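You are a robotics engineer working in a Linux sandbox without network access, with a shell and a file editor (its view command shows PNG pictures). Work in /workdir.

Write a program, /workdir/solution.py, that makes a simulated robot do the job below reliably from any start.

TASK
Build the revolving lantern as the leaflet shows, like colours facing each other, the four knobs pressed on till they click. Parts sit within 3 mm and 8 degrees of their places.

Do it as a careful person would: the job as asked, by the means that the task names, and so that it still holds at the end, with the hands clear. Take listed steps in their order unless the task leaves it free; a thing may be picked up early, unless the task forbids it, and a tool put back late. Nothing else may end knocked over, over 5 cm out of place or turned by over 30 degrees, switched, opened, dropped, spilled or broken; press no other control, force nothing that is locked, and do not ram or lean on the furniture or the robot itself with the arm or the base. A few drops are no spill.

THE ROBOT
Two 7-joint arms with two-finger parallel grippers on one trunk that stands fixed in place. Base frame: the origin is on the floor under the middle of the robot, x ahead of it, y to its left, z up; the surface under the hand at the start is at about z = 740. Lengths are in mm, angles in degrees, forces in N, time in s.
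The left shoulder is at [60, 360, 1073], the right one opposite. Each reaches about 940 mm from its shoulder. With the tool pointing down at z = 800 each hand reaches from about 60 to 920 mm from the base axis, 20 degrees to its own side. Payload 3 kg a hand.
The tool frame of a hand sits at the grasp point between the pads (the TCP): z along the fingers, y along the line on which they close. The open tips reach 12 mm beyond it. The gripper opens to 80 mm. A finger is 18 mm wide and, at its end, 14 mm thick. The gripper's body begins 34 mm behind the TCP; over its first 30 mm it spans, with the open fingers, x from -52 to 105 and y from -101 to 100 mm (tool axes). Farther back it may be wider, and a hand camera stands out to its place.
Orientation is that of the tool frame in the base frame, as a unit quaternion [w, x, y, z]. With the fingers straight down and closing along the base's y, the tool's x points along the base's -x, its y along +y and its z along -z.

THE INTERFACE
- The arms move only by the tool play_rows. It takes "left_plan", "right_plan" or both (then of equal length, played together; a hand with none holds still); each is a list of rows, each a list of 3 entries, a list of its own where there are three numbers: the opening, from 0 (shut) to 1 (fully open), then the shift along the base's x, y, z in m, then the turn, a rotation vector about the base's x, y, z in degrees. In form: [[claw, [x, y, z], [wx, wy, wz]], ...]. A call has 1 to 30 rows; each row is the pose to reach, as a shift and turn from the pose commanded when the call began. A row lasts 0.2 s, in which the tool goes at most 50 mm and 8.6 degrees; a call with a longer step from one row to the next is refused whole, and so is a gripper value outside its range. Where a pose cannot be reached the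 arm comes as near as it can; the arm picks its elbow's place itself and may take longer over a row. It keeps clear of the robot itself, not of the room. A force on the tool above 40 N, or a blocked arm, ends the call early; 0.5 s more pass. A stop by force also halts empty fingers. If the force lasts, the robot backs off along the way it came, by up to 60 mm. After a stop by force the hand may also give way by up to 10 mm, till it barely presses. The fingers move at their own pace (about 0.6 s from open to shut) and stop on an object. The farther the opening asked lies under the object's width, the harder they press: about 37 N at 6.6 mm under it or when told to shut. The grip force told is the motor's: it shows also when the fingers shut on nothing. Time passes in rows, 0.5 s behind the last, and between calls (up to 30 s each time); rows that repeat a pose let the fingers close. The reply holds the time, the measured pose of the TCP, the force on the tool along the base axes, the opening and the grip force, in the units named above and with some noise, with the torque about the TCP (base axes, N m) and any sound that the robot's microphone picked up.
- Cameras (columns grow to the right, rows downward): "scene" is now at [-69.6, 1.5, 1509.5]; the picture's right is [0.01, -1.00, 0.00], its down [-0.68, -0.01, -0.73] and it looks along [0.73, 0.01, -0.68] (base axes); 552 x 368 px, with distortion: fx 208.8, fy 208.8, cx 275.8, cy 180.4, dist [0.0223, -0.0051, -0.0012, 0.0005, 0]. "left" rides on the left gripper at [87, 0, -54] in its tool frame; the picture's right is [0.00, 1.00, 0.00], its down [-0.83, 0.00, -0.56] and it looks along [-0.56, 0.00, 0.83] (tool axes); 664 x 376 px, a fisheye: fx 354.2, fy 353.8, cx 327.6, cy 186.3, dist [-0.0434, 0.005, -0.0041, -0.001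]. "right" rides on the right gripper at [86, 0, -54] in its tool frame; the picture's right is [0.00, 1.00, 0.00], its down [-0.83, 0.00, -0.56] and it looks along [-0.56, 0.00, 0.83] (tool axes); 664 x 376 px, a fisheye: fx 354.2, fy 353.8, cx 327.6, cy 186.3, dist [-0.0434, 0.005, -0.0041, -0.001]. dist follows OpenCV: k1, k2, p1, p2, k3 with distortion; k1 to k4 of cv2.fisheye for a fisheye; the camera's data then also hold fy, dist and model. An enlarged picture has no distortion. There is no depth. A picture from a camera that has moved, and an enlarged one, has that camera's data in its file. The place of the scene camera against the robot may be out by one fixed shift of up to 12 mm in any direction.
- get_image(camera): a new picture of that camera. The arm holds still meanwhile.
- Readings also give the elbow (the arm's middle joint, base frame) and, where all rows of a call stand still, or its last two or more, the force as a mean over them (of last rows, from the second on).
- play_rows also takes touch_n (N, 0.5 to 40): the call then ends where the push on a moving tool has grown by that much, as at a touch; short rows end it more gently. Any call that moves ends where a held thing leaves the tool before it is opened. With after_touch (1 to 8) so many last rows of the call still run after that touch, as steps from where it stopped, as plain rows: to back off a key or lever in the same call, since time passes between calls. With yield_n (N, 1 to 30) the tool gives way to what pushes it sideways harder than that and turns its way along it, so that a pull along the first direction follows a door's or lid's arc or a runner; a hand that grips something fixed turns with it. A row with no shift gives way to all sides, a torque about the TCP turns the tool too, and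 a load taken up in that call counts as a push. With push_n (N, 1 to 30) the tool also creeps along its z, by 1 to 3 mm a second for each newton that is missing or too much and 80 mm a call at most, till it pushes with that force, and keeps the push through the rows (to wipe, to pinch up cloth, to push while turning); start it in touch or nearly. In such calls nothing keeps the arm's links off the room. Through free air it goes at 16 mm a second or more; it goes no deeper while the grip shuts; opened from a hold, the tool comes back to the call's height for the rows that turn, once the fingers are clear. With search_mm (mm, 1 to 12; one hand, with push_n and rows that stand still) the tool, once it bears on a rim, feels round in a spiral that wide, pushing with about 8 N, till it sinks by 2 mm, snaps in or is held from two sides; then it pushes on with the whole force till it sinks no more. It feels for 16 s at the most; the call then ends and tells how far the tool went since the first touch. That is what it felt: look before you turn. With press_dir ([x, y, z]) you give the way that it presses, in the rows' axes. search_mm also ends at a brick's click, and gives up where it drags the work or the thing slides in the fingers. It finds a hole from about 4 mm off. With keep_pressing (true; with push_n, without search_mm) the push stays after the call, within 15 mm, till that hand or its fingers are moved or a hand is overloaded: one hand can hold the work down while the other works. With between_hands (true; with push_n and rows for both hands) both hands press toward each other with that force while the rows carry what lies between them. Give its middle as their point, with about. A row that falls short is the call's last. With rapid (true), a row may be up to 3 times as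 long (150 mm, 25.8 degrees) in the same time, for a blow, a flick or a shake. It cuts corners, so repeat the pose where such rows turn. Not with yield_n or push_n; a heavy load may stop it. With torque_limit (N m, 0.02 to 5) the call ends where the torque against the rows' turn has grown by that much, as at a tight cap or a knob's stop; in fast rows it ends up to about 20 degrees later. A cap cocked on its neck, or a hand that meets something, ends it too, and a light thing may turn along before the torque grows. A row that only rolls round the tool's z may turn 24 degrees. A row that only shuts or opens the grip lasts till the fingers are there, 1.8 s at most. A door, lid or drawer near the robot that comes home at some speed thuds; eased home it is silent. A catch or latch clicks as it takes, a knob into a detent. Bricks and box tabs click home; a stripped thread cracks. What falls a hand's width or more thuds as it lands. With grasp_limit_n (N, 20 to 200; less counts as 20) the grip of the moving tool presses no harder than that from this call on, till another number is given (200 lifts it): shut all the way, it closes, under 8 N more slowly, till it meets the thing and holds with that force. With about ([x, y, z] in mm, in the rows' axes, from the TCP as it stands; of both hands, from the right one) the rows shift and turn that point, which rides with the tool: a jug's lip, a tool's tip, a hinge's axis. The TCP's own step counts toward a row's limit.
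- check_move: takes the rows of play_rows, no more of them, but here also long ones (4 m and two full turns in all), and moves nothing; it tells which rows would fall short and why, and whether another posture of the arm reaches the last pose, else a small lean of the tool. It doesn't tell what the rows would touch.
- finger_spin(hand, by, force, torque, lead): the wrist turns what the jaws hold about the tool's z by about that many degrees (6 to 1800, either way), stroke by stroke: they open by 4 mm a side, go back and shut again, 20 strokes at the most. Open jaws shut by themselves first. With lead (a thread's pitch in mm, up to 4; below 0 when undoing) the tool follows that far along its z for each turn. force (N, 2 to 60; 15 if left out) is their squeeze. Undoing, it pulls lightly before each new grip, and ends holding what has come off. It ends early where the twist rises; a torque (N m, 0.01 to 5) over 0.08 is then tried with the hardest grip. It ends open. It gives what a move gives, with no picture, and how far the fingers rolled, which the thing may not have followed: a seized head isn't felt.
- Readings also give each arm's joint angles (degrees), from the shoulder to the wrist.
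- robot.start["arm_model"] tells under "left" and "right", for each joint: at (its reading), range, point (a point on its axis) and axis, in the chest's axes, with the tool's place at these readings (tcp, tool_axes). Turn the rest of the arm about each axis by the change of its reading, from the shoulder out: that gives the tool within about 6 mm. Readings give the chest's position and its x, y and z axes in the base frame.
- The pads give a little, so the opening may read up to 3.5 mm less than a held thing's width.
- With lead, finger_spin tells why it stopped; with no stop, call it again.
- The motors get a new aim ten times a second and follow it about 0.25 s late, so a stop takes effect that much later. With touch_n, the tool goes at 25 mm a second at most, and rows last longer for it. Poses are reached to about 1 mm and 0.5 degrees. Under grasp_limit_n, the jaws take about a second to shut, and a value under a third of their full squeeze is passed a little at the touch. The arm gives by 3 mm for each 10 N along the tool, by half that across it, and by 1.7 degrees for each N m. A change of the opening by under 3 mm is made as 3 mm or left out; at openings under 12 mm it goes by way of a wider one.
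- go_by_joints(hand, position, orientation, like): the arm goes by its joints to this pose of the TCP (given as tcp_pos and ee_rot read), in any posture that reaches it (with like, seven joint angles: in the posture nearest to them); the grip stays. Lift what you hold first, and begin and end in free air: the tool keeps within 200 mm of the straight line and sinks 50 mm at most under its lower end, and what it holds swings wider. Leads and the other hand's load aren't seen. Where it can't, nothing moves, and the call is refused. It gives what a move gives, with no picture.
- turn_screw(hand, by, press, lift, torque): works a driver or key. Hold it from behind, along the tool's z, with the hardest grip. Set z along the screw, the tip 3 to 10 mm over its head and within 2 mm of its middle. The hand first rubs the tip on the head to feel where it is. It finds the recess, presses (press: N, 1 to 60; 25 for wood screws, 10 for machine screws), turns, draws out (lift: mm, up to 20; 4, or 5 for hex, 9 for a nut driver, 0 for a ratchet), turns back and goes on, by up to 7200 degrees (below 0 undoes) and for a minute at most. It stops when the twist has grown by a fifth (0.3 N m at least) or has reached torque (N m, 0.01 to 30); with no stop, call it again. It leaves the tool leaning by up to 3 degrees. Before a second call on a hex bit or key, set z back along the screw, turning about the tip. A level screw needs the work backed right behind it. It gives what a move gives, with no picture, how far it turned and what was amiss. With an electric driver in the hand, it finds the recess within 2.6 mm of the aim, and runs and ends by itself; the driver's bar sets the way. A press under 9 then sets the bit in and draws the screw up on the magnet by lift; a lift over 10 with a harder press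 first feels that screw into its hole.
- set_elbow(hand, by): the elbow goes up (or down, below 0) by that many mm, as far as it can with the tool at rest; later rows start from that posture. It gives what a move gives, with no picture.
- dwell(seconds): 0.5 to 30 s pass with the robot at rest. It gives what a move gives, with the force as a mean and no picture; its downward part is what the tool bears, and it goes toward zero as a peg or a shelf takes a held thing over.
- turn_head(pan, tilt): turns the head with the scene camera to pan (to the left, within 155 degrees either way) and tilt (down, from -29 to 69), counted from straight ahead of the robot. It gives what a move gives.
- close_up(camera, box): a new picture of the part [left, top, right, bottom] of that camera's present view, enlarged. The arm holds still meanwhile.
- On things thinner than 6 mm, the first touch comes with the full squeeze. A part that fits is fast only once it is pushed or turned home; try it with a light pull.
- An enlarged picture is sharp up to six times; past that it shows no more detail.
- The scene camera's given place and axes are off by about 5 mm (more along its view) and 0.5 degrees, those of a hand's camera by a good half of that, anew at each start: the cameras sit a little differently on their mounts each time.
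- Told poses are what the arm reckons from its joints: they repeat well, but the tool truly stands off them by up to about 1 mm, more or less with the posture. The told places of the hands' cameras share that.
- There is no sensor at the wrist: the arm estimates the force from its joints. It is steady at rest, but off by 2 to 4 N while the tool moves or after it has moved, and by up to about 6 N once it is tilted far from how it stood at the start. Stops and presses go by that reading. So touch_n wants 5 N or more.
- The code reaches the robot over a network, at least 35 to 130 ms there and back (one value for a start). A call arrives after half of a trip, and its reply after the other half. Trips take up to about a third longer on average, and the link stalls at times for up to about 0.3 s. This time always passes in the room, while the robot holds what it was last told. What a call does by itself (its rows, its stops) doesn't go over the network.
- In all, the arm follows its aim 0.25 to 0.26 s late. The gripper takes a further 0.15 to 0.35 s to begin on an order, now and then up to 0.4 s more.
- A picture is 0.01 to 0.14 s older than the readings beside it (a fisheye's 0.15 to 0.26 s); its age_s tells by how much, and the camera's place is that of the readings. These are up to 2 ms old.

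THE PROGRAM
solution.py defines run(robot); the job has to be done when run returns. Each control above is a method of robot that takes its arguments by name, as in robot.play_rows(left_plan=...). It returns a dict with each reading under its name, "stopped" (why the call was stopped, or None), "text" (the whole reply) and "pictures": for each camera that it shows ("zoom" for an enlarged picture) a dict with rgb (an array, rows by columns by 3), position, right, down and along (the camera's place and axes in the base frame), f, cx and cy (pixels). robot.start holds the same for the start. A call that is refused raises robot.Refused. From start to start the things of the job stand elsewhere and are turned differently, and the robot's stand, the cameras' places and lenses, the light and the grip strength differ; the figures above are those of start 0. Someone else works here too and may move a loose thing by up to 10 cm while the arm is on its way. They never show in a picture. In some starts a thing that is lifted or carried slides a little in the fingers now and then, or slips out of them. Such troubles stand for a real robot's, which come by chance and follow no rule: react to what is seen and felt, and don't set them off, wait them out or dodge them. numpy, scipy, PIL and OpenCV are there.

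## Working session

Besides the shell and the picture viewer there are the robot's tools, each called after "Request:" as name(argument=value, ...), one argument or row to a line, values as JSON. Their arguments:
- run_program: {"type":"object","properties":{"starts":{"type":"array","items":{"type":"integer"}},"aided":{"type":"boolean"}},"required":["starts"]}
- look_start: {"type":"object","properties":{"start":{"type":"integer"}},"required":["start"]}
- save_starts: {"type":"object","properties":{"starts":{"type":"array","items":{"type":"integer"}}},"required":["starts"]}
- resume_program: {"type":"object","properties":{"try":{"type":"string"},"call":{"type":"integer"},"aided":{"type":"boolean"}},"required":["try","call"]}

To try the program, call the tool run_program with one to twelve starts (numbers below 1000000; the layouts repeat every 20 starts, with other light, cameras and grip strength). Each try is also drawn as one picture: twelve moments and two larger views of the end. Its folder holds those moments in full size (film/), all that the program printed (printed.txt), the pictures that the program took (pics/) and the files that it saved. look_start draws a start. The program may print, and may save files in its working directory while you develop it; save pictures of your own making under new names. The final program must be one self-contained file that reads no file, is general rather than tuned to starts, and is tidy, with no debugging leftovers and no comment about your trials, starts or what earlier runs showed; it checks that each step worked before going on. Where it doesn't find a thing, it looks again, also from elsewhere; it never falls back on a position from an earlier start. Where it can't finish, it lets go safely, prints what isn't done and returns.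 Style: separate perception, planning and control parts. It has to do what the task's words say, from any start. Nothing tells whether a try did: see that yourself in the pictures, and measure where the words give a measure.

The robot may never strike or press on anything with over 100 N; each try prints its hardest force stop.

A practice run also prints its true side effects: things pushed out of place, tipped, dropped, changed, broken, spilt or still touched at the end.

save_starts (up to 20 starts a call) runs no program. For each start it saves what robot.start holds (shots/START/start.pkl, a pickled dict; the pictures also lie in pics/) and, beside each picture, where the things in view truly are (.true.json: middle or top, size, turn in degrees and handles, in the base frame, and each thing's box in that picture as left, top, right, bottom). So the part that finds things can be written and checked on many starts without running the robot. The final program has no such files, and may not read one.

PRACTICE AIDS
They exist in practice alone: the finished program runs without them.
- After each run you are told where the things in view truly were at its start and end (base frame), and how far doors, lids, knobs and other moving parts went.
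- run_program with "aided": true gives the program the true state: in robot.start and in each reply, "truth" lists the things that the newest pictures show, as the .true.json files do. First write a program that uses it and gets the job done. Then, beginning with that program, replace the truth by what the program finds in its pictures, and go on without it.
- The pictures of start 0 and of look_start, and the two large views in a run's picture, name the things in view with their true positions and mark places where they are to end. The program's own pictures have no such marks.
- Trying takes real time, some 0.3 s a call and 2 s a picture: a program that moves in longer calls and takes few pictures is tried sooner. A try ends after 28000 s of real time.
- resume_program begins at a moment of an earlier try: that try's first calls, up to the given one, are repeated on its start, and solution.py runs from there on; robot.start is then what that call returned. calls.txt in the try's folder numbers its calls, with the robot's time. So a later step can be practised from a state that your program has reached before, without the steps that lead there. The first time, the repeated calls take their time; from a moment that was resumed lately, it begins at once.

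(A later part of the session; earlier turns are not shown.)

Request:
run_program(
  starts=[2,3,4,5,8,9,11,12,15,17,18,19],
)

```text
start 2: the program ran to its end; ended at 977 s after 551 calls; force stops 0; side effects: none; picture: runs/031_start2/film.png
truly, at the start (base frame, mm): lantern base middle [741.0, 18.0, 824.0], turned -112.0 degrees; lantern post middle [840.0, 472.0, 814.0], turned -75.0 degrees; lantern panel middle [862.0, -174.0, 808.0], turned -12.0 degrees; lantern post middle [855.0, 420.0, 814.0], turned -75.0 degrees; lantern panel middle [851.0, -224.0, 808.0], turned -12.0 degrees; lantern post middle [869.0, 368.0, 814.0], turned -75.0 degrees; lantern panel middle [842.0, -268.0, 808.0], turned -12.0 degrees; lantern post middle [883.0, 316.0, 814.0], turned -75.0 degrees; lantern panel middle [831.0, -318.0, 808.0], turned -12.0 degrees; tea light middle [573.0, 186.0, 757.0], turned -112.0 degrees; tea light middle [615.0, 296.0, 757.0], turned -113.0 degrees; lantern spindle middle [897.0, 264.0, 798.0], turned -75.0 degrees; shadow wheel middle [718.0, 282.0, 771.0], turned -83.0 degrees; lantern top middle [643.0, -249.0, 762.0], turned -109.0 degrees; lantern knob middle [575.0, 122.0, 751.0], turned -78.0 degrees; lantern knob middle [625.0, 202.0, 751.0], turned -103.0 degrees
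truly, at the end (base frame, mm): lantern base middle [741.0, -3.0, 824.0], turned -110.0 degrees; lantern post middle [657.0, -42.0, 824.0], turned -112.0 degrees; lantern panel middle [802.0, -26.0, 825.0], turned 70.0 degrees; lantern post middle [702.0, 80.0, 824.0], turned -112.0 degrees; lantern panel middle [763.0, 57.0, 825.0], turned -20.0 degrees; lantern post middle [780.0, -87.0, 824.0], turned -110.0 degrees; lantern panel middle [680.0, 19.0, 825.0], turned 70.0 degrees; lantern post middle [824.0, 35.0, 824.0], turned -110.0 degrees; lantern panel middle [718.0, -64.0, 825.0], turned -20.0 degrees; tea light middle [729.0, -36.0, 779.0], turned 144.0 degrees; tea light middle [753.0, 30.0, 779.0], turned -42.0 degrees; lantern spindle middle [740.0, -3.0, 808.0], turned -141.0 degrees; shadow wheel middle [741.0, -3.0, 838.0], turned -28.0 degrees; lantern top middle [741.0, -3.0, 908.0], turned -111.0 degrees; lantern knob middle [702.0, 80.0, 907.0], turned -53.0 degrees; lantern knob middle [657.0, -42.0, 907.0], turned -96.0 degrees
Setback: the post slipped out of the left hand
Setback: the red panel slipped out of the right hand
The lantern is built.
calls 551 cpu 119 wall 1480

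start 3: the program ran to its end; ended at 824 s after 399 calls; force stops 0; side effects: none; picture: runs/031_start3/film.png
truly, at the start (base frame, mm): lantern base middle [765.0, 55.0, 824.0], turned -81.0 degrees; lantern post middle [823.0, 474.0, 814.0], turned -88.0 degrees; lantern panel middle [889.0, -107.0, 808.0], turned -17.0 degrees; lantern post middle [825.0, 420.0, 814.0], turned -88.0 degrees; lantern panel middle [875.0, -157.0, 808.0], turned -17.0 degrees; lantern post middle [827.0, 366.0, 814.0], turned -88.0 degrees; lantern panel middle [862.0, -199.0, 808.0], turned -17.0 degrees; lantern post middle [829.0, 312.0, 814.0], turned -88.0 degrees; lantern panel middle [847.0, -249.0, 808.0], turned -17.0 degrees; tea light middle [610.0, 184.0, 757.0], turned -98.0 degrees; tea light middle [645.0, 329.0, 757.0], turned -74.0 degrees; lantern spindle middle [831.0, 258.0, 798.0], turned -88.0 degrees; shadow wheel middle [709.0, 227.0, 771.0], turned -75.0 degrees; lantern top middle [658.0, -213.0, 762.0], turned -83.0 degrees; lantern knob middle [616.0, 117.0, 751.0], turned -86.0 degrees; lantern knob middle [559.0, 83.0, 751.0], turned -113.0 degrees
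truly, at the end (base frame, mm): lantern base middle [713.0, -10.0, 824.0], turned -82.0 degrees; lantern post middle [823.0, 474.0, 814.0], turned -88.0 degrees; lantern panel middle [889.0, -107.0, 808.0], turned -17.0 degrees; lantern post middle [825.0, 420.0, 814.0], turned -88.0 degrees; lantern panel middle [875.0, -157.0, 808.0], turned -17.0 degrees; lantern post middle [827.0, 366.0, 814.0], turned -88.0 degrees; lantern panel middle [862.0, -199.0, 808.0], turned -17.0 degrees; lantern post middle [769.0, 64.0, 824.0], turned 98.0 degrees; lantern panel middle [847.0, -249.0, 808.0], turned -17.0 degrees; tea light middle [719.0, -46.0, 779.0], turned 180.0 degrees; tea light middle [707.0, 26.0, 779.0], turned -111.0 degrees; lantern spindle middle [713.0, -10.0, 808.0], turned -126.0 degrees; shadow wheel middle [714.0, -10.0, 838.0], turned -141.0 degrees; lantern top middle [658.0, -213.0, 762.0], turned -83.0 degrees; lantern knob middle [616.0, 117.0, 751.0], turned -86.0 degrees; lantern knob middle [559.0, 83.0, 751.0], turned -113.0 degrees
Setback: the post is not where it stood
Setback: the post is not where it stood
Setback: the post is not where it stood
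Setback: the post is not where it stood
Setback: the post is not where it stood
Setback: the post is not where it stood
Setback: the post is not where it stood
Setback: the post is not where it stood
Setback: the post is not where it stood
Setback: the post is not where it stood
Setback: the post is not where it stood
Not done: put in a post; put in a post; put in a post; put in a red panel; put in a red panel; put in a yellow panel; put in a yellow panel; put in a top; put in a knob; put in a knob; put in a knob; put in a knob
calls 399 cpu 151 wall 947

start 4: the program ran to its end; ended at 990 s after 550 calls; force stops 0; side effects: none; picture: runs/031_start4/film.png
truly, at the start (base frame, mm): lantern base middle [787.0, 81.0, 824.0], turned -93.0 degrees; lantern post middle [872.0, 454.0, 814.0], turned -102.0 degrees; lantern panel middle [848.0, -138.0, 808.0], turned -12.0 degrees; lantern post middle [860.0, 401.0, 814.0], turned -102.0 degrees; lantern panel middle [837.0, -189.0, 808.0], turned -12.0 degrees; lantern post middle [849.0, 348.0, 814.0], turned -102.0 degrees; lantern panel middle [828.0, -232.0, 808.0], turned -12.0 degrees; lantern post middle [837.0, 295.0, 814.0], turned -102.0 degrees; lantern panel middle [818.0, -283.0, 808.0], turned -12.0 degrees; tea light middle [596.0, 274.0, 757.0], turned -99.0 degrees; tea light middle [578.0, 361.0, 757.0], turned -89.0 degrees; lantern spindle middle [826.0, 243.0, 798.0], turned -102.0 degrees; shadow wheel middle [715.0, 292.0, 771.0], turned -77.0 degrees; lantern top middle [659.0, -161.0, 762.0], turned -100.0 degrees; lantern knob middle [661.0, 102.0, 751.0], turned -117.0 degrees; lantern knob middle [602.0, 137.0, 751.0], turned -97.0 degrees
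truly, at the end (base frame, mm): lantern base middle [723.0, 40.0, 824.0], turned -109.0 degrees; lantern post middle [641.0, -1.0, 824.0], turned -109.0 degrees; lantern panel middle [785.0, 19.0, 825.0], turned 72.0 degrees; lantern post middle [682.0, 122.0, 824.0], turned -108.0 degrees; lantern panel middle [743.0, 102.0, 825.0], turned -19.0 degrees; lantern post middle [764.0, -43.0, 824.0], turned -108.0 degrees; lantern panel middle [662.0, 60.0, 825.0], turned 71.0 degrees; lantern post middle [805.0, 81.0, 824.0], turned -108.0 degrees; lantern panel middle [702.0, -22.0, 825.0], turned -19.0 degrees; tea light middle [711.0, 5.0, 779.0], turned 152.0 degrees; tea light middle [734.0, 73.0, 779.0], turned -17.0 degrees; shadow wheel middle [723.0, 40.0, 838.0], turned -20.0 degrees; lantern top middle [723.0, 40.0, 908.0], turned -109.0 degrees; lantern knob middle [682.0, 122.0, 907.0], turned -123.0 degrees; lantern knob middle [805.0, 80.0, 907.0], turned -53.0 degrees; lantern knob middle [641.0, -1.0, 907.0], turned -59.0 degrees
Setback: the knob is not where it stood
Setback: the post is not where it stood
The lantern is built.
calls 550 cpu 105 wall 1536

start 5: the program ran to its end; ended at 935 s after 523 calls; force stops 0; side effects: none; picture: runs/031_start5/film.png
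truly, at the start (base frame, mm): lantern base middle [793.0, 68.0, 824.0], turned -76.0 degrees; lantern post middle [821.0, 469.0, 814.0], turned -76.0 degrees; lantern panel middle [810.0, -106.0, 808.0], turned 31.0 degrees; lantern post middle [834.0, 416.0, 814.0], turned -76.0 degrees; lantern panel middle [836.0, -150.0, 808.0], turned 31.0 degrees; lantern post middle [847.0, 364.0, 814.0], turned -76.0 degrees; lantern panel middle [859.0, -189.0, 808.0], turned 31.0 degrees; lantern post middle [861.0, 312.0, 814.0], turned -76.0 degrees; lantern panel middle [885.0, -233.0, 808.0], turned 31.0 degrees; tea light middle [610.0, 269.0, 757.0], turned -129.0 degrees; tea light middle [613.0, 379.0, 757.0], turned -70.0 degrees; lantern spindle middle [874.0, 260.0, 798.0], turned -76.0 degrees; shadow wheel middle [721.0, 299.0, 771.0], turned -87.0 degrees; lantern top middle [638.0, -197.0, 762.0], turned -103.0 degrees; lantern knob middle [596.0, 145.0, 751.0], turned -88.0 degrees; lantern knob middle [559.0, 143.0, 751.0], turned -102.0 degrees
truly, at the end (base frame, mm): lantern base middle [690.0, 17.0, 824.0], turned -77.0 degrees; lantern post middle [641.0, -61.0, 824.0], turned -75.0 degrees; lantern panel middle [754.0, 31.0, 825.0], turned 103.0 degrees; lantern post middle [611.0, 66.0, 824.0], turned 13.0 degrees; lantern panel middle [676.0, 81.0, 825.0], turned 13.0 degrees; lantern post middle [768.0, -32.0, 824.0], turned 12.0 degrees; lantern panel middle [626.0, 4.0, 825.0], turned 103.0 degrees; lantern post middle [739.0, 94.0, 824.0], turned -168.0 degrees; lantern panel middle [704.0, -46.0, 825.0], turned 13.0 degrees; tea light middle [698.0, -18.0, 779.0], turned 155.0 degrees; tea light middle [683.0, 52.0, 779.0], turned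 33.0 degrees; lantern spindle middle [690.0, 17.0, 808.0], turned -107.0 degrees; shadow wheel middle [690.0, 17.0, 838.0], turned -74.0 degrees; lantern top middle [690.0, 17.0, 908.0], turned -77.0 degrees; lantern knob middle [612.0, 66.0, 907.0], turned -46.0 degrees; lantern knob middle [641.0, -61.0, 907.0], turned -89.0 degrees
The lantern is built.
calls 523 cpu 98 wall 1546

start 8: the program ran to its end; ended at 1268 s after 664 calls; force stops 0; side effects: none; picture: runs/031_start8/film.png
truly, at the start (base frame, mm): lantern base middle [754.0, 81.0, 824.0], turned -84.0 degrees; lantern post middle [843.0, 497.0, 814.0], turned -90.0 degrees; lantern panel middle [891.0, -95.0, 808.0], turned -25.0 degrees; lantern post middle [843.0, 443.0, 814.0], turned -90.0 degrees; lantern panel middle [868.0, -142.0, 808.0], turned -25.0 degrees; lantern post middle [843.0, 389.0, 814.0], turned -90.0 degrees; lantern panel middle [849.0, -182.0, 808.0], turned -25.0 degrees; lantern post middle [843.0, 335.0, 814.0], turned -90.0 degrees; lantern panel middle [827.0, -228.0, 808.0], turned -25.0 degrees; tea light middle [667.0, 253.0, 757.0], turned -99.0 degrees; tea light middle [593.0, 325.0, 757.0], turned -84.0 degrees; lantern spindle middle [843.0, 281.0, 798.0], turned -90.0 degrees; shadow wheel middle [750.0, 250.0, 771.0], turned -85.0 degrees; lantern top middle [659.0, -171.0, 762.0], turned -79.0 degrees; lantern knob middle [586.0, 197.0, 751.0], turned -72.0 degrees; lantern knob middle [623.0, 122.0, 751.0], turned -107.0 degrees
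truly, at the end (base frame, mm): lantern base middle [666.0, 57.0, 824.0], turned -106.0 degrees; lantern post middle [586.0, 13.0, 824.0], turned -105.0 degrees; lantern panel middle [604.0, 75.0, 825.0], turned 74.0 degrees; lantern post middle [621.0, 137.0, 824.0], turned 167.0 degrees; lantern panel middle [684.0, 120.0, 825.0], turned -16.0 degrees; lantern post middle [711.0, -23.0, 824.0], turned -107.0 degrees; lantern panel middle [728.0, 39.0, 825.0], turned 74.0 degrees; lantern post middle [746.0, 102.0, 824.0], turned 166.0 degrees; lantern panel middle [648.0, -5.0, 825.0], turned -16.0 degrees; tea light middle [656.0, 23.0, 779.0], turned 156.0 degrees; tea light middle [675.0, 91.0, 779.0], turned -6.0 degrees; lantern spindle middle [666.0, 57.0, 808.0], turned -151.0 degrees; shadow wheel middle [667.0, 58.0, 838.0], turned -26.0 degrees; lantern top middle [666.0, 57.0, 908.0], turned 75.0 degrees; lantern knob middle [746.0, 102.0, 907.0], turned -58.0 degrees; lantern knob middle [621.0, 137.0, 907.0], turned -63.0 degrees
Setback: the lantern is not where it stood
Setback: the tea light is not where it stood
Setback: no grasp serves for the red panel
Setback: no grasp serves for the red panel
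Setback: no grasp serves for the red panel
Setback: no grasp serves for the red panel
Setback: no grasp serves for the red panel
Setback: the red panel slipped out of the right hand
The lantern is built.
calls 664 cpu 194 wall 1840

start 9: the program ran to its end; ended at 1612 s after 823 calls; force stops 0; side effects: none; picture: runs/031_start9/film.png
truly, at the start (base frame, mm): lantern base middle [781.0, 27.0, 824.0], turned -72.0 degrees; lantern post middle [815.0, 448.0, 814.0], turned -75.0 degrees; lantern panel middle [859.0, -132.0, 808.0], turned -11.0 degrees; lantern post middle [829.0, 396.0, 814.0], turned -75.0 degrees; lantern panel middle [849.0, -182.0, 808.0], turned -11.0 degrees; lantern post middle [843.0, 344.0, 814.0], turned -75.0 degrees; lantern panel middle [840.0, -226.0, 808.0], turned -11.0 degrees; lantern post middle [857.0, 292.0, 814.0], turned -75.0 degrees; lantern panel middle [830.0, -276.0, 808.0], turned -11.0 degrees; tea light middle [580.0, 257.0, 757.0], turned -76.0 degrees; tea light middle [638.0, 378.0, 757.0], turned -72.0 degrees; lantern spindle middle [871.0, 240.0, 798.0], turned -75.0 degrees; shadow wheel middle [711.0, 246.0, 771.0], turned -100.0 degrees; lantern top middle [658.0, -230.0, 762.0], turned -96.0 degrees; lantern knob middle [635.0, 197.0, 751.0], turned -113.0 degrees; lantern knob middle [630.0, -42.0, 751.0], turned -90.0 degrees
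truly, at the end (base frame, mm): lantern base middle [654.0, 43.0, 824.0], turned -67.0 degrees; lantern post middle [620.0, -43.0, 824.0], turned 24.0 degrees; lantern panel middle [713.0, 69.0, 825.0], turned 113.0 degrees; lantern post middle [569.0, 77.0, 824.0], turned -70.0 degrees; lantern panel middle [630.0, 102.0, 825.0], turned 23.0 degrees; lantern post middle [739.0, 8.0, 824.0], turned -66.0 degrees; lantern panel middle [593.0, 18.0, 825.0], turned 113.0 degrees; lantern post middle [688.0, 127.0, 824.0], turned -156.0 degrees; lantern panel middle [679.0, -18.0, 825.0], turned 23.0 degrees; tea light middle [669.0, 9.0, 779.0], turned -143.0 degrees; tea light middle [640.0, 76.0, 779.0], turned 40.0 degrees; lantern spindle middle [655.0, 43.0, 808.0], turned -100.0 degrees; shadow wheel middle [655.0, 42.0, 838.0], turned -62.0 degrees; lantern top middle [655.0, 42.0, 908.0], turned 113.0 degrees; lantern knob middle [688.0, 128.0, 907.0], turned -15.0 degrees; lantern knob middle [620.0, -43.0, 907.0], turned -86.0 degrees
Setback: the knob slipped out of the right hand
Setback: the knob is not where it stood
Setback: the post slipped out of the left hand
Setback: the post slipped out of the left hand
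The lantern is built.
calls 823 cpu 201 wall 2072

start 11: the program ran to its end; ended at 923 s after 539 calls; force stops 0; side effects: none; picture: runs/031_start11/film.png
truly, at the start (base frame, mm): lantern base middle [740.0, 22.0, 824.0], turned -126.0 degrees; lantern post middle [850.0, 432.0, 814.0], turned -93.0 degrees; lantern panel middle [829.0, -148.0, 808.0], turned 9.0 degrees; lantern post middle [847.0, 378.0, 814.0], turned -93.0 degrees; lantern panel middle [837.0, -199.0, 808.0], turned 9.0 degrees; lantern post middle [844.0, 324.0, 814.0], turned -93.0 degrees; lantern panel middle [844.0, -243.0, 808.0], turned 9.0 degrees; lantern post middle [841.0, 270.0, 814.0], turned -93.0 degrees; lantern panel middle [853.0, -294.0, 808.0], turned 9.0 degrees; tea light middle [631.0, 250.0, 757.0], turned -121.0 degrees; tea light middle [597.0, 348.0, 757.0], turned -56.0 degrees; lantern spindle middle [838.0, 216.0, 798.0], turned -93.0 degrees; shadow wheel middle [747.0, 246.0, 771.0], turned -93.0 degrees; lantern top middle [643.0, -214.0, 762.0], turned -76.0 degrees; lantern knob middle [603.0, 174.0, 751.0], turned -85.0 degrees; lantern knob middle [567.0, 107.0, 751.0], turned -52.0 degrees
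truly, at the end (base frame, mm): lantern base middle [717.0, 14.0, 824.0], turned -128.0 degrees; lantern post middle [625.0, 2.0, 824.0], turned -128.0 degrees; lantern panel middle [769.0, -25.0, 825.0], turned 53.0 degrees; lantern post middle [705.0, 105.0, 824.0], turned 141.0 degrees; lantern panel middle [757.0, 66.0, 825.0], turned -38.0 degrees; lantern post middle [728.0, -77.0, 824.0], turned -128.0 degrees; lantern panel middle [666.0, 54.0, 825.0], turned 52.0 degrees; lantern post middle [808.0, 26.0, 824.0], turned -126.0 degrees; lantern panel middle [678.0, -38.0, 825.0], turned -38.0 degrees; tea light middle [694.0, -14.0, 779.0], turned 120.0 degrees; tea light middle [739.0, 42.0, 779.0], turned -3.0 degrees; lantern spindle middle [717.0, 15.0, 808.0], turned -83.0 degrees; shadow wheel middle [717.0, 15.0, 838.0], turned -56.0 degrees; lantern top middle [717.0, 14.0, 908.0], turned 52.0 degrees; lantern knob middle [705.0, 106.0, 907.0], turned -47.0 degrees; lantern knob middle [625.0, 3.0, 907.0], turned -33.0 degrees
Setback: the tea light is not where it stood
The lantern is built.
calls 539 cpu 100 wall 1436

start 12: the program ran to its end; ended at 939 s after 440 calls; force stops 0; side effects: none; picture: runs/031_start12/film.png
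truly, at the start (base frame, mm): lantern base middle [795.0, 65.0, 824.0], turned -103.0 degrees; lantern post middle [866.0, 462.0, 814.0], turned -103.0 degrees; lantern panel middle [806.0, -86.0, 808.0], turned 4.0 degrees; lantern post middle [855.0, 409.0, 814.0], turned -103.0 degrees; lantern panel middle [810.0, -138.0, 808.0], turned 4.0 degrees; lantern post middle [843.0, 357.0, 814.0], turned -103.0 degrees; lantern panel middle [813.0, -182.0, 808.0], turned 4.0 degrees; lantern post middle [831.0, 304.0, 814.0], turned -103.0 degrees; lantern panel middle [817.0, -234.0, 808.0], turned 4.0 degrees; tea light middle [587.0, 128.0, 757.0], turned -58.0 degrees; tea light middle [624.0, 277.0, 757.0], turned -62.0 degrees; lantern spindle middle [819.0, 251.0, 798.0], turned -103.0 degrees; shadow wheel middle [716.0, 239.0, 771.0], turned -86.0 degrees; lantern top middle [658.0, -265.0, 762.0], turned -89.0 degrees; lantern knob middle [655.0, 86.0, 751.0], turned -77.0 degrees; lantern knob middle [653.0, 3.0, 751.0], turned -104.0 degrees
truly, at the end (base frame, mm): lantern base middle [694.0, 59.0, 824.0], turned -119.0 degrees; lantern post middle [866.0, 462.0, 814.0], turned -103.0 degrees; lantern panel middle [801.0, -92.0, 808.0], turned 7.0 degrees; lantern post middle [855.0, 409.0, 814.0], turned -103.0 degrees; lantern panel middle [807.0, -144.0, 808.0], turned 7.0 degrees; lantern post middle [843.0, 357.0, 814.0], turned -103.0 degrees; lantern panel middle [812.0, -187.0, 808.0], turned 7.0 degrees; lantern post middle [831.0, 304.0, 814.0], turned -103.0 degrees; lantern panel middle [818.0, -239.0, 808.0], turned 7.0 degrees; tea light middle [676.0, 29.0, 779.0], turned -178.0 degrees; tea light middle [711.0, 90.0, 779.0],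 turned 0.0 degrees; lantern spindle middle [825.0, 98.0, 747.0], turned -145.0 degrees; shadow wheel middle [716.0, 239.0, 771.0], turned -86.0 degrees; lantern top middle [658.0, -265.0, 762.0], turned -89.0 degrees; lantern knob middle [598.0, 180.0, 751.0], turned -92.0 degrees; lantern knob middle [579.0, -39.0, 751.0], turned -104.0 degrees
Setback: the spindle slipped out of the left hand
Setback: the spindle cannot be stood on a free spot
Setback: the spindle cannot be stood on a free spot
Setback: the spindle cannot be stood on a free spot
Setback: the spindle cannot be stood on a free spot
Setback: the spindle cannot be stood on a free spot
Setback: the spindle cannot be stood on a free spot
Setback: the spindle cannot be stood on a free spot
Setback: the spindle cannot be stood on a free spot
Setback: the spindle cannot be stood on a free spot
Not done: put in a spindle; put in a shadow wheel; put in a post; put in a post; put in a post; put in a post; put in a red panel; put in a red panel; put in a yellow panel; put in a yellow panel; put in a top; put in a knob; put in a knob; put in a knob; put in a knob
calls 440 cpu 153 wall 1006

start 15: the program ran to its end; ended at 1079 s after 595 calls; force stops 0; side effects: none; picture: runs/031_start15/film.png
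truly, at the start (base frame, mm): lantern base middle [715.0, 47.0, 824.0], turned -87.0 degrees; lantern post middle [842.0, 415.0, 814.0], turned -95.0 degrees; lantern panel middle [909.0, -174.0, 808.0], turned -32.0 degrees; lantern post middle [838.0, 361.0, 814.0], turned -95.0 degrees; lantern panel middle [882.0, -218.0, 808.0], turned -32.0 degrees; lantern post middle [833.0, 307.0, 814.0], turned -95.0 degrees; lantern panel middle [858.0, -256.0, 808.0], turned -32.0 degrees; lantern post middle [828.0, 253.0, 814.0], turned -95.0 degrees; lantern panel middle [831.0, -300.0, 808.0], turned -32.0 degrees; tea light middle [610.0, 238.0, 757.0], turned -57.0 degrees; tea light middle [644.0, 339.0, 757.0], turned -91.0 degrees; lantern spindle middle [824.0, 199.0, 798.0], turned -95.0 degrees; shadow wheel middle [732.0, 210.0, 771.0], turned -90.0 degrees; lantern top middle [652.0, -198.0, 762.0], turned -82.0 degrees; lantern knob middle [572.0, 157.0, 751.0], turned -123.0 degrees; lantern knob middle [579.0, 97.0, 751.0], turned -68.0 degrees
truly, at the end (base frame, mm): lantern base middle [704.0, 27.0, 824.0], turned -100.0 degrees; lantern post middle [629.0, -25.0, 824.0], turned -98.0 degrees; lantern panel middle [641.0, 39.0, 825.0], turned 80.0 degrees; lantern post middle [652.0, 103.0, 824.0], turned 169.0 degrees; lantern panel middle [717.0, 91.0, 825.0], turned -10.0 degrees; lantern post middle [757.0, -48.0, 824.0], turned 169.0 degrees; lantern panel middle [768.0, 16.0, 825.0], turned 80.0 degrees; lantern post middle [780.0, 80.0, 824.0], turned 169.0 degrees; lantern panel middle [694.0, -36.0, 825.0], turned -10.0 degrees; tea light middle [699.0, -8.0, 779.0], turned -156.0 degrees; tea light middle [711.0, 62.0, 779.0],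 turned -11.0 degrees; lantern spindle middle [704.0, 28.0, 808.0], turned -145.0 degrees; shadow wheel middle [705.0, 27.0, 838.0], turned -101.0 degrees; lantern top middle [705.0, 28.0, 908.0], turned 80.0 degrees; lantern knob middle [652.0, 103.0, 907.0], turned -133.0 degrees; lantern knob middle [780.0, 80.0, 907.0], turned -53.0 degrees
Setback: the post slipped out of the left hand
Setback: no grasp serves for the red panel
The lantern is built.
calls 595 cpu 121 wall 1657

start 17: the program ran to its end; ended at 1001 s after 565 calls; force stops 0; side effects: none; picture: runs/031_start17/film.png
truly, at the start (base frame, mm): lantern base middle [753.0, 12.0, 824.0], turned -96.0 degrees; lantern post middle [848.0, 417.0, 814.0], turned -76.0 degrees; lantern panel middle [830.0, -163.0, 808.0], turned 11.0 degrees; lantern post middle [861.0, 364.0, 814.0], turned -76.0 degrees; lantern panel middle [840.0, -213.0, 808.0], turned 11.0 degrees; lantern post middle [875.0, 312.0, 814.0], turned -76.0 degrees; lantern panel middle [849.0, -257.0, 808.0], turned 11.0 degrees; lantern post middle [888.0, 259.0, 814.0], turned -76.0 degrees; lantern panel middle [859.0, -308.0, 808.0], turned 11.0 degrees; tea light middle [622.0, 202.0, 757.0], turned -62.0 degrees; tea light middle [640.0, 293.0, 757.0], turned -118.0 degrees; lantern spindle middle [901.0, 207.0, 798.0], turned -76.0 degrees; shadow wheel middle [756.0, 287.0, 771.0], turned -89.0 degrees; lantern top middle [642.0, -246.0, 762.0], turned -112.0 degrees; lantern knob middle [661.0, 151.0, 751.0], turned -64.0 degrees; lantern knob middle [619.0, 67.0, 751.0], turned -102.0 degrees
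truly, at the end (base frame, mm): lantern base middle [729.0, 3.0, 824.0], turned -98.0 degrees; lantern post middle [656.0, -53.0, 824.0], turned -99.0 degrees; lantern panel middle [665.0, 12.0, 825.0], turned -98.0 degrees; lantern post middle [674.0, 76.0, 824.0], turned -98.0 degrees; lantern panel middle [739.0, 67.0, 825.0], turned -8.0 degrees; lantern post middle [785.0, -70.0, 824.0], turned -98.0 degrees; lantern panel middle [794.0, -6.0, 825.0], turned 83.0 degrees; lantern post middle [802.0, 58.0, 824.0], turned -96.0 degrees; lantern panel middle [721.0, -62.0, 825.0], turned -8.0 degrees; tea light middle [725.0, -33.0, 779.0], turned -160.0 degrees; tea light middle [734.0, 38.0, 779.0], turned -36.0 degrees; shadow wheel middle [730.0, 3.0, 838.0], turned -22.0 degrees; lantern top middle [730.0, 3.0, 908.0], turned -98.0 degrees; lantern knob middle [803.0, 58.0, 907.0], turned -25.0 degrees; lantern knob middle [674.0, 76.0, 907.0], turned -49.0 degrees; lantern knob middle [785.0, -71.0, 907.0], turned -139.0 degrees
The lantern is built.
calls 565 cpu 110 wall 1526

start 18: the program ran to its end; ended at 1022 s after 572 calls; force stops 0; side effects: none; picture: runs/031_start18/film.png
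truly, at the start (base frame, mm): lantern base middle [789.0, 60.0, 824.0], turned -71.0 degrees; lantern post middle [855.0, 467.0, 814.0], turned -96.0 degrees; lantern panel middle [904.0, -162.0, 808.0], turned -27.0 degrees; lantern post middle [849.0, 414.0, 814.0], turned -96.0 degrees; lantern panel middle [881.0, -208.0, 808.0], turned -27.0 degrees; lantern post middle [843.0, 360.0, 814.0], turned -96.0 degrees; lantern panel middle [861.0, -248.0, 808.0], turned -27.0 degrees; lantern post middle [838.0, 306.0, 814.0], turned -96.0 degrees; lantern panel middle [838.0, -294.0, 808.0], turned -27.0 degrees; tea light middle [610.0, 266.0, 757.0], turned -104.0 degrees; tea light middle [592.0, 330.0, 757.0], turned -112.0 degrees; lantern spindle middle [832.0, 252.0, 798.0], turned -96.0 degrees; shadow wheel middle [715.0, 294.0, 771.0], turned -58.0 degrees; lantern top middle [689.0, -202.0, 762.0], turned -90.0 degrees; lantern knob middle [575.0, 197.0, 751.0], turned -104.0 degrees; lantern knob middle [594.0, 98.0, 751.0], turned -90.0 degrees
truly, at the end (base frame, mm): lantern base middle [671.0, 31.0, 824.0], turned -70.0 degrees; lantern post middle [634.0, -53.0, 824.0], turned -70.0 degrees; lantern panel middle [732.0, 55.0, 825.0], turned 110.0 degrees; lantern post middle [588.0, 69.0, 824.0], turned -160.0 degrees; lantern panel middle [650.0, 92.0, 825.0], turned 21.0 degrees; lantern post middle [755.0, -7.0, 824.0], turned -67.0 degrees; lantern panel middle [611.0, 9.0, 825.0], turned 110.0 degrees; lantern post middle [710.0, 115.0, 824.0], turned -159.0 degrees; lantern panel middle [696.0, -30.0, 825.0], turned 20.0 degrees; tea light middle [685.0, -3.0, 779.0], turned 171.0 degrees; tea light middle [659.0, 65.0, 779.0],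 turned -1.0 degrees; lantern spindle middle [672.0, 31.0, 808.0], turned -115.0 degrees; shadow wheel middle [672.0, 31.0, 838.0], turned -113.0 degrees; lantern top middle [671.0, 31.0, 908.0], turned -69.0 degrees; lantern knob middle [633.0, -52.0, 907.0], turned -38.0 degrees; lantern knob middle [588.0, 69.0, 907.0], turned -69.0 degrees
Setback: the knob is not where it stood
The lantern is built.
calls 572 cpu 107 wall 1581

start 19: the program ran to its end; ended at 2099 s after 999 calls; force stops 0; side effects: moon light1 on the floor; picture: runs/031_start19/film.png
truly, at the start (base frame, mm): lantern base middle [751.0, 20.0, 824.0], turned -58.0 degrees; lantern post middle [849.0, 478.0, 814.0], turned -91.0 degrees; lantern panel middle [818.0, -164.0, 808.0], turned 3.0 degrees; lantern post middle [848.0, 424.0, 814.0], turned -91.0 degrees; lantern panel middle [821.0, -215.0, 808.0], turned 3.0 degrees; lantern post middle [846.0, 370.0, 814.0], turned -91.0 degrees; lantern panel middle [823.0, -259.0, 808.0], turned 3.0 degrees; lantern post middle [845.0, 316.0, 814.0], turned -91.0 degrees; lantern panel middle [825.0, -311.0, 808.0], turned 3.0 degrees; tea light middle [568.0, 158.0, 757.0], turned -109.0 degrees; tea light middle [573.0, 347.0, 757.0], turned -56.0 degrees; lantern spindle middle [844.0, 262.0, 798.0], turned -91.0 degrees; shadow wheel middle [760.0, 298.0, 771.0], turned -90.0 degrees; lantern top middle [648.0, -207.0, 762.0], turned -85.0 degrees; lantern knob middle [627.0, 194.0, 751.0], turned -114.0 degrees; lantern knob middle [685.0, 172.0, 751.0], turned -116.0 degrees
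truly, at the end (base frame, mm): lantern base middle [652.0, 15.0, 824.0], turned -53.0 degrees; lantern post middle [849.0, 478.0, 814.0], turned -91.0 degrees; lantern panel middle [818.0, -164.0, 808.0], turned 3.0 degrees; lantern post middle [848.0, 424.0, 814.0], turned -91.0 degrees; lantern panel middle [821.0, -215.0, 808.0], turned 3.0 degrees; lantern post middle [846.0, 370.0, 814.0], turned -91.0 degrees; lantern panel middle [823.0, -259.0, 808.0], turned 3.0 degrees; lantern post middle [845.0, 316.0, 814.0], turned -91.0 degrees; lantern panel middle [825.0, -311.0, 808.0], turned 3.0 degrees; tea light middle [887.0, -571.0, 17.0], turned 134.0 degrees; tea light middle [674.0, -13.0, 779.0], turned -109.0 degrees; lantern spindle middle [844.0, 262.0, 798.0], turned -91.0 degrees; shadow wheel middle [760.0, 298.0, 771.0], turned -90.0 degrees; lantern top middle [647.0, -207.0, 762.0], turned -85.0 degrees; lantern knob middle [627.0, 194.0, 751.0], turned -114.0 degrees; lantern knob middle [698.0, 200.0, 751.0], turned -116.0 degrees
Setback: the tea light slipped out of the left hand
Setback: the tea light is not to be found
Setback: the tea light is not to be found
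Setback: the tea light cannot be stood on a free spot
Setback: the tea light cannot be stood on a free spot
Setback: the tea light is not to be found
Setback: the tea light cannot be stood on a free spot
Setback: the tea light is not to be found
Setback: the tea light cannot be stood on a free spot
Setback: the tea light is not to be found
Setback: the tea light is not to be found
Setback: the tea light cannot be stood on a free spot
Setback: the tea light is not to be found
Setback: the tea light is not to be found
Setback: the tea light cannot be stood on a free spot
Not done: put in a tea light; put in a spindle; put in a shadow wheel; put in a post; put in a post; put in a post; put in a post; put in a red panel; put in a red panel; put in a yellow panel; put in a yellow panel; put in a top; put in a knob; put in a knob; put in a knob; put in a knob
calls 999 cpu 399 wall 2027
```

```bash
cd /workdir
./sb 031_start3 14 2; echo ------; ./sb 031_start12 30 1; echo -----; ./sb 031_start19 22 1
```

```text
   feel_in left [65.0 65.0 22.0|-90.0 t0.0]
    #187 L n4 c0.00 (-0.1 0.3 0.0) > (768.1 64.8 1032.5) w19.9 F(-0 -1 0)
    #188 L n7 c0.00 (0.0 0.0 -14.0) touch=7.0 > (768.3 64.8 1018.5) w19.9 F(1 -1 -0)
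    #189 L n17 c0.00 (0.0 0.0 -146.0) touch=7.0 > (768.8 65.0 879.0) w19.9 F(1 -0 -0) STOP
  #190 L n1 c0.38 (0.0 0.0 0.0) > (768.8 64.9 879.0) w30.0 F(1 -1 -0)
  #191 L n6 c0.38 (0.0 0.0 54.6) > (768.5 64.2 933.5) w30.0 F(1 1 0)
  F108 lantern [192, 193] sup 0.86 d (0.2 0.2 0.0 0.0 0 0.0) [712.8 -9.4 740.0|8.0 t0.0]
  F111 post [192, 193] sup 0.93 d (0.1 0.0 0.2 -0.1 0.0 0.0) [768.2 64.0 762.2|-82.0 t0.1]
== CK 193 built 5 t0
add_part
 pick left post[826.2 367.1 752.0|1.9 t0.0] pitch -35 g(-0 0 117) o30 ease 0.80/0.91
  #194 L n11 c0.38 (58.4 281.6 -1.7) > (826.3 346.7 932.1) w30.0 F(1 1 2)
  F112 post [195] sup 0.27 d (-0.2 0.1 0.9 -0.1 0.0 0.0) [825.9 367.2 752.9|-88.0 t0.1]
  F113 post [195] sup 0.27 d (-0.2 0.1 0.9 -0.1 0.0 0.0) [825.9 367.2 752.9|-88.0 t0.1]
  SETBACK the post is not where it stood
== CK 195 built 5 t0
look_round
 #196 L n15 c0.38 (-396.7 193.6 148.1) > (430.2 539.8 1079.7) w30.0 F(1 0 -1)
 #197 R n11 c1.00 (-126.6 -287.8 -2.8) > (430.2 -520.3 1080.2) w80.0 F(1 1 -1)
== CK 199 built 5 t0
add_part
 pick left post[825.6 367.1 752.0|-88.3 t0.0] pitch -35 g(-0 0 117) o30 ease 0.83/0.91
  #200 R n13 c1.00 (127.7 288.7 2.7) > (557.6 -230.9 1083.6) w80.0 F(1 -1 -1)
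  #201 L n17 c0.38 (396.2 -193.7 -148.1) > (826.5 346.3 931.9) w30.0 F(-1 1 2)
  F114 post [202] sup 0.24 d (0.3 0.7 0.9 -0.1 0.0 0.3) [825.9 367.8 752.9|-88.0 t0.1]
  F115 post [202] sup 0.24 d (0.3 0.7 0.9 -0.1 0.0 0.3) [825.9 367.8 752.9|-88.0 t0.1]
  SETBACK the post is not where it stood
------
   #201 L n8 c0.00 (0.0 0.0 -159.3) touch=7.0 > (713.1 91.1 798.4) w34.3 F(2 -2 -1)
   F83 lantern [202, 203] sup 0.85 d (0.1 0.1 0.0 0 0.0 0) [696.0 58.3 740.0|-28.8 t0.0]
   F86 tea light [202, 203] sup 0.96 d (0.5 -0.6 0.5 -0.1 -0.8 0.0) [713.2 89.2 778.2|61.2 t0.5]
   feel_in left [-0.0 36.0 22.0|90.0 t0.0]
    #204 L n4 c0.00 (0.0 0.7 0.0) > (713.1 91.8 798.8) w34.3 F(0 -3 -1)
    #205 L n7 c0.00 (0.0 0.0 -14.6) touch=7.0 > (712.8 91.3 784.3) w34.3 F(-1 -5 -2)
    #206 L n6 c0.00 (0.0 0.0 -8.1) touch=7.0 > (713.9 91.2 784.0) w34.3 F(1 -1 -2) STOP
  #207 L n1 c0.57 (0.0 0.0 0.0) > (712.8 91.2 784.0) w46.2 F(-0 -2 -2)
  #208 L n5 c0.57 (0.0 0.0 39.3) > (712.9 91.8 823.1) w46.2 F(0 -0 -2)
  F87 lantern [209, 210] sup 0.82 d (-0.4 0.9 0.0 0 0.0 -0.6) [695.6 59.2 740.0|-29.4 t0.0]
  F90 tea light [209, 210] sup 0.87 d (-0.1 -0.5 1.5 0.4 -0.6 0.0) [713.1 90.0 763.5|60.6 t0.7]
== CK 210 built 2 t0
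add_part
 pick left spindle[821.4 253.0 752.0|-12.5 t0.0] pitch 15 g(0 0 80) o16 ease 0.99/0.98
  #211 L n8 c0.57 (0.0 0.0 105.6) > (712.6 91.8 928.2) w46.2 F(1 -1 -2)
  #212 L n9 c0.20 (101.7 157.1 1.4) > (815.1 249.4 930.2) w16.3 F(2 -1 -1)
  F91 spindle [213] sup 0.78 d (0.2 -1.0 0.6 0.0 -0.6 0) [821.6 252.0 752.6|32.5 t0.6]
  F92 spindle [213] sup 0.78 d (0.2 -1.0 0.7 0.1 -0.7 0) [821.6 252.0 752.7|32.5 t0.7]
  #214 L n3 c0.20 (6.0 3.0 0.0) > (821.0 251.5 930.5) w16.3 F(3 -3 -1)
  #215 L n3 c0.20 (0.0 0.0 -53.6) touch=7.0 > (820.8 251.9 876.5) w16.3 F(0 0 -2)
  F93 spindle [216] sup 0.85 d (-0.7 0.1 1.1 -0.1 0.3 0) [820.9 252.1 753.1|32.5 t0.3]
  F94 spindle [216] sup 0.85 d (-0.8 0.1 1.1 -0.3 0.5 0) [820.8 252.0 753.1|32.5 t0.3]
  #217 L n3 c0.20 (-0.4 0.4 0.0) > (820.7 251.9 876.8) w16.3 F(0 -0 -2)
  #218 L n3 c0.20 (0.0 0.0 -44.6) touch=7.0 > (820.9 252.0 832.2) w16.3 F(1 1 -1)
  #219 L n2 c0.00 (0.0 0.0 0.0) grasp=200.0 > (820.8 252.1 832.2) w4.4 F(1 0 -1)
  #220 L n4 c0.00 (-0.1 0.1 25.0) > (820.4 252.3 856.8) w4.4 F(1 0 -1)
 go_on_with left
  insert left [0.0 0.0 22.0|0.0 t0.0]
   #221 L n17 c0.00 (-125.0 -193.0 159.0) > (775.0 182.7 1022.9) w0.0 F(1 -1 -2) STOP heard: thud, thud
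   WHY stopped in row 9 (left hand): the held thing left the tool; the commanded pose is now the measured one
   SETBACK the spindle slipped out of the left hand
-----
  #112 L n1 c0.40 (0.0 0.0 0.0) > (647.9 20.7 777.0) w31.9 F(2 -0 -1)
  #113 L n11 c0.40 (0.0 0.0 151.2) > (647.7 20.3 927.7) w31.9 F(3 1 -1)
  F34 lantern [114, 115] sup 0.74 d (4.5 -5.6 0.0 0 0 4.4) [652.4 15.3 740.0|36.6 t0.0]
== CK 115 built 0 t0
add_part
 pick left tea light[569.7 159.2 740.0|-0.0 t0.0] pitch 4 g(-0 0 22) o46 ease 1.00/0.32
  #116 R n14 c1.00 (123.1 282.8 2.3) > (552.8 -236.6 1082.7) w79.7 F(1 -2 -1)
  #117 L n14 c0.57 (-80.8 137.9 0.7) > (567.4 158.9 928.6) w45.9 F(1 -1 0)
  F37 tea light [118] sup 0.96 d (-0.4 -0.7 0.8 0.0 0 0) [569.3 158.5 740.8|15.0 t0.0]
  F38 tea light [118] sup 0.96 d (-0.5 -0.7 0.8 0.0 0 0) [569.3 158.5 740.8|15.0 t0.0]
  #119 L n3 c0.57 (2.1 -0.1 0.0) > (568.9 158.8 928.6) w45.9 F(1 -1 1)
  #120 L n6 c0.57 (0.0 0.0 -114.6) touch=7.0 > (569.1 158.7 813.8) w45.9 F(2 0 1)
  F39 tea light [121] sup 1.00 d (0.1 -0.3 1.7 0.0 0 0) [569.4 158.2 741.7|15.0 t0.0]
  F40 tea light [121] sup 1.00 d (0.1 -0.3 1.7 0.0 0 0) [569.4 158.2 741.7|15.0 t0.0]
  #122 L n3 c0.57 (0.2 -0.5 0.0) > (569.2 157.9 813.9) w45.9 F(2 2 -0)
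  #123 L n3 c0.57 (0.0 0.0 -51.9) touch=7.0 > (568.8 158.4 762.1) w45.9 F(1 0 0)
  #124 L n2 c0.00 (0.0 0.0 0.0) grasp=25 > (568.8 158.4 762.3) w34.4 F(1 0 0)
  #125 L n4 c0.00 (0 0 30.0) > (569.2 158.6 792.0) w34.4 F(2 0 -1)
 go_on_with left
  insert left [0.0 -36.0 22.0|-90.0 t0.0]
   #126 L n18 c0.00 (104.8 -172.0 165.9) > (673.9 -13.5 957.8) w13.9 F(2 -0 -0) STOP heard: thud
   WHY stopped in row 17 (left hand): the held thing left the tool; the commanded pose is now the measured one
   SETBACK the tea light slipped out of the left hand
```

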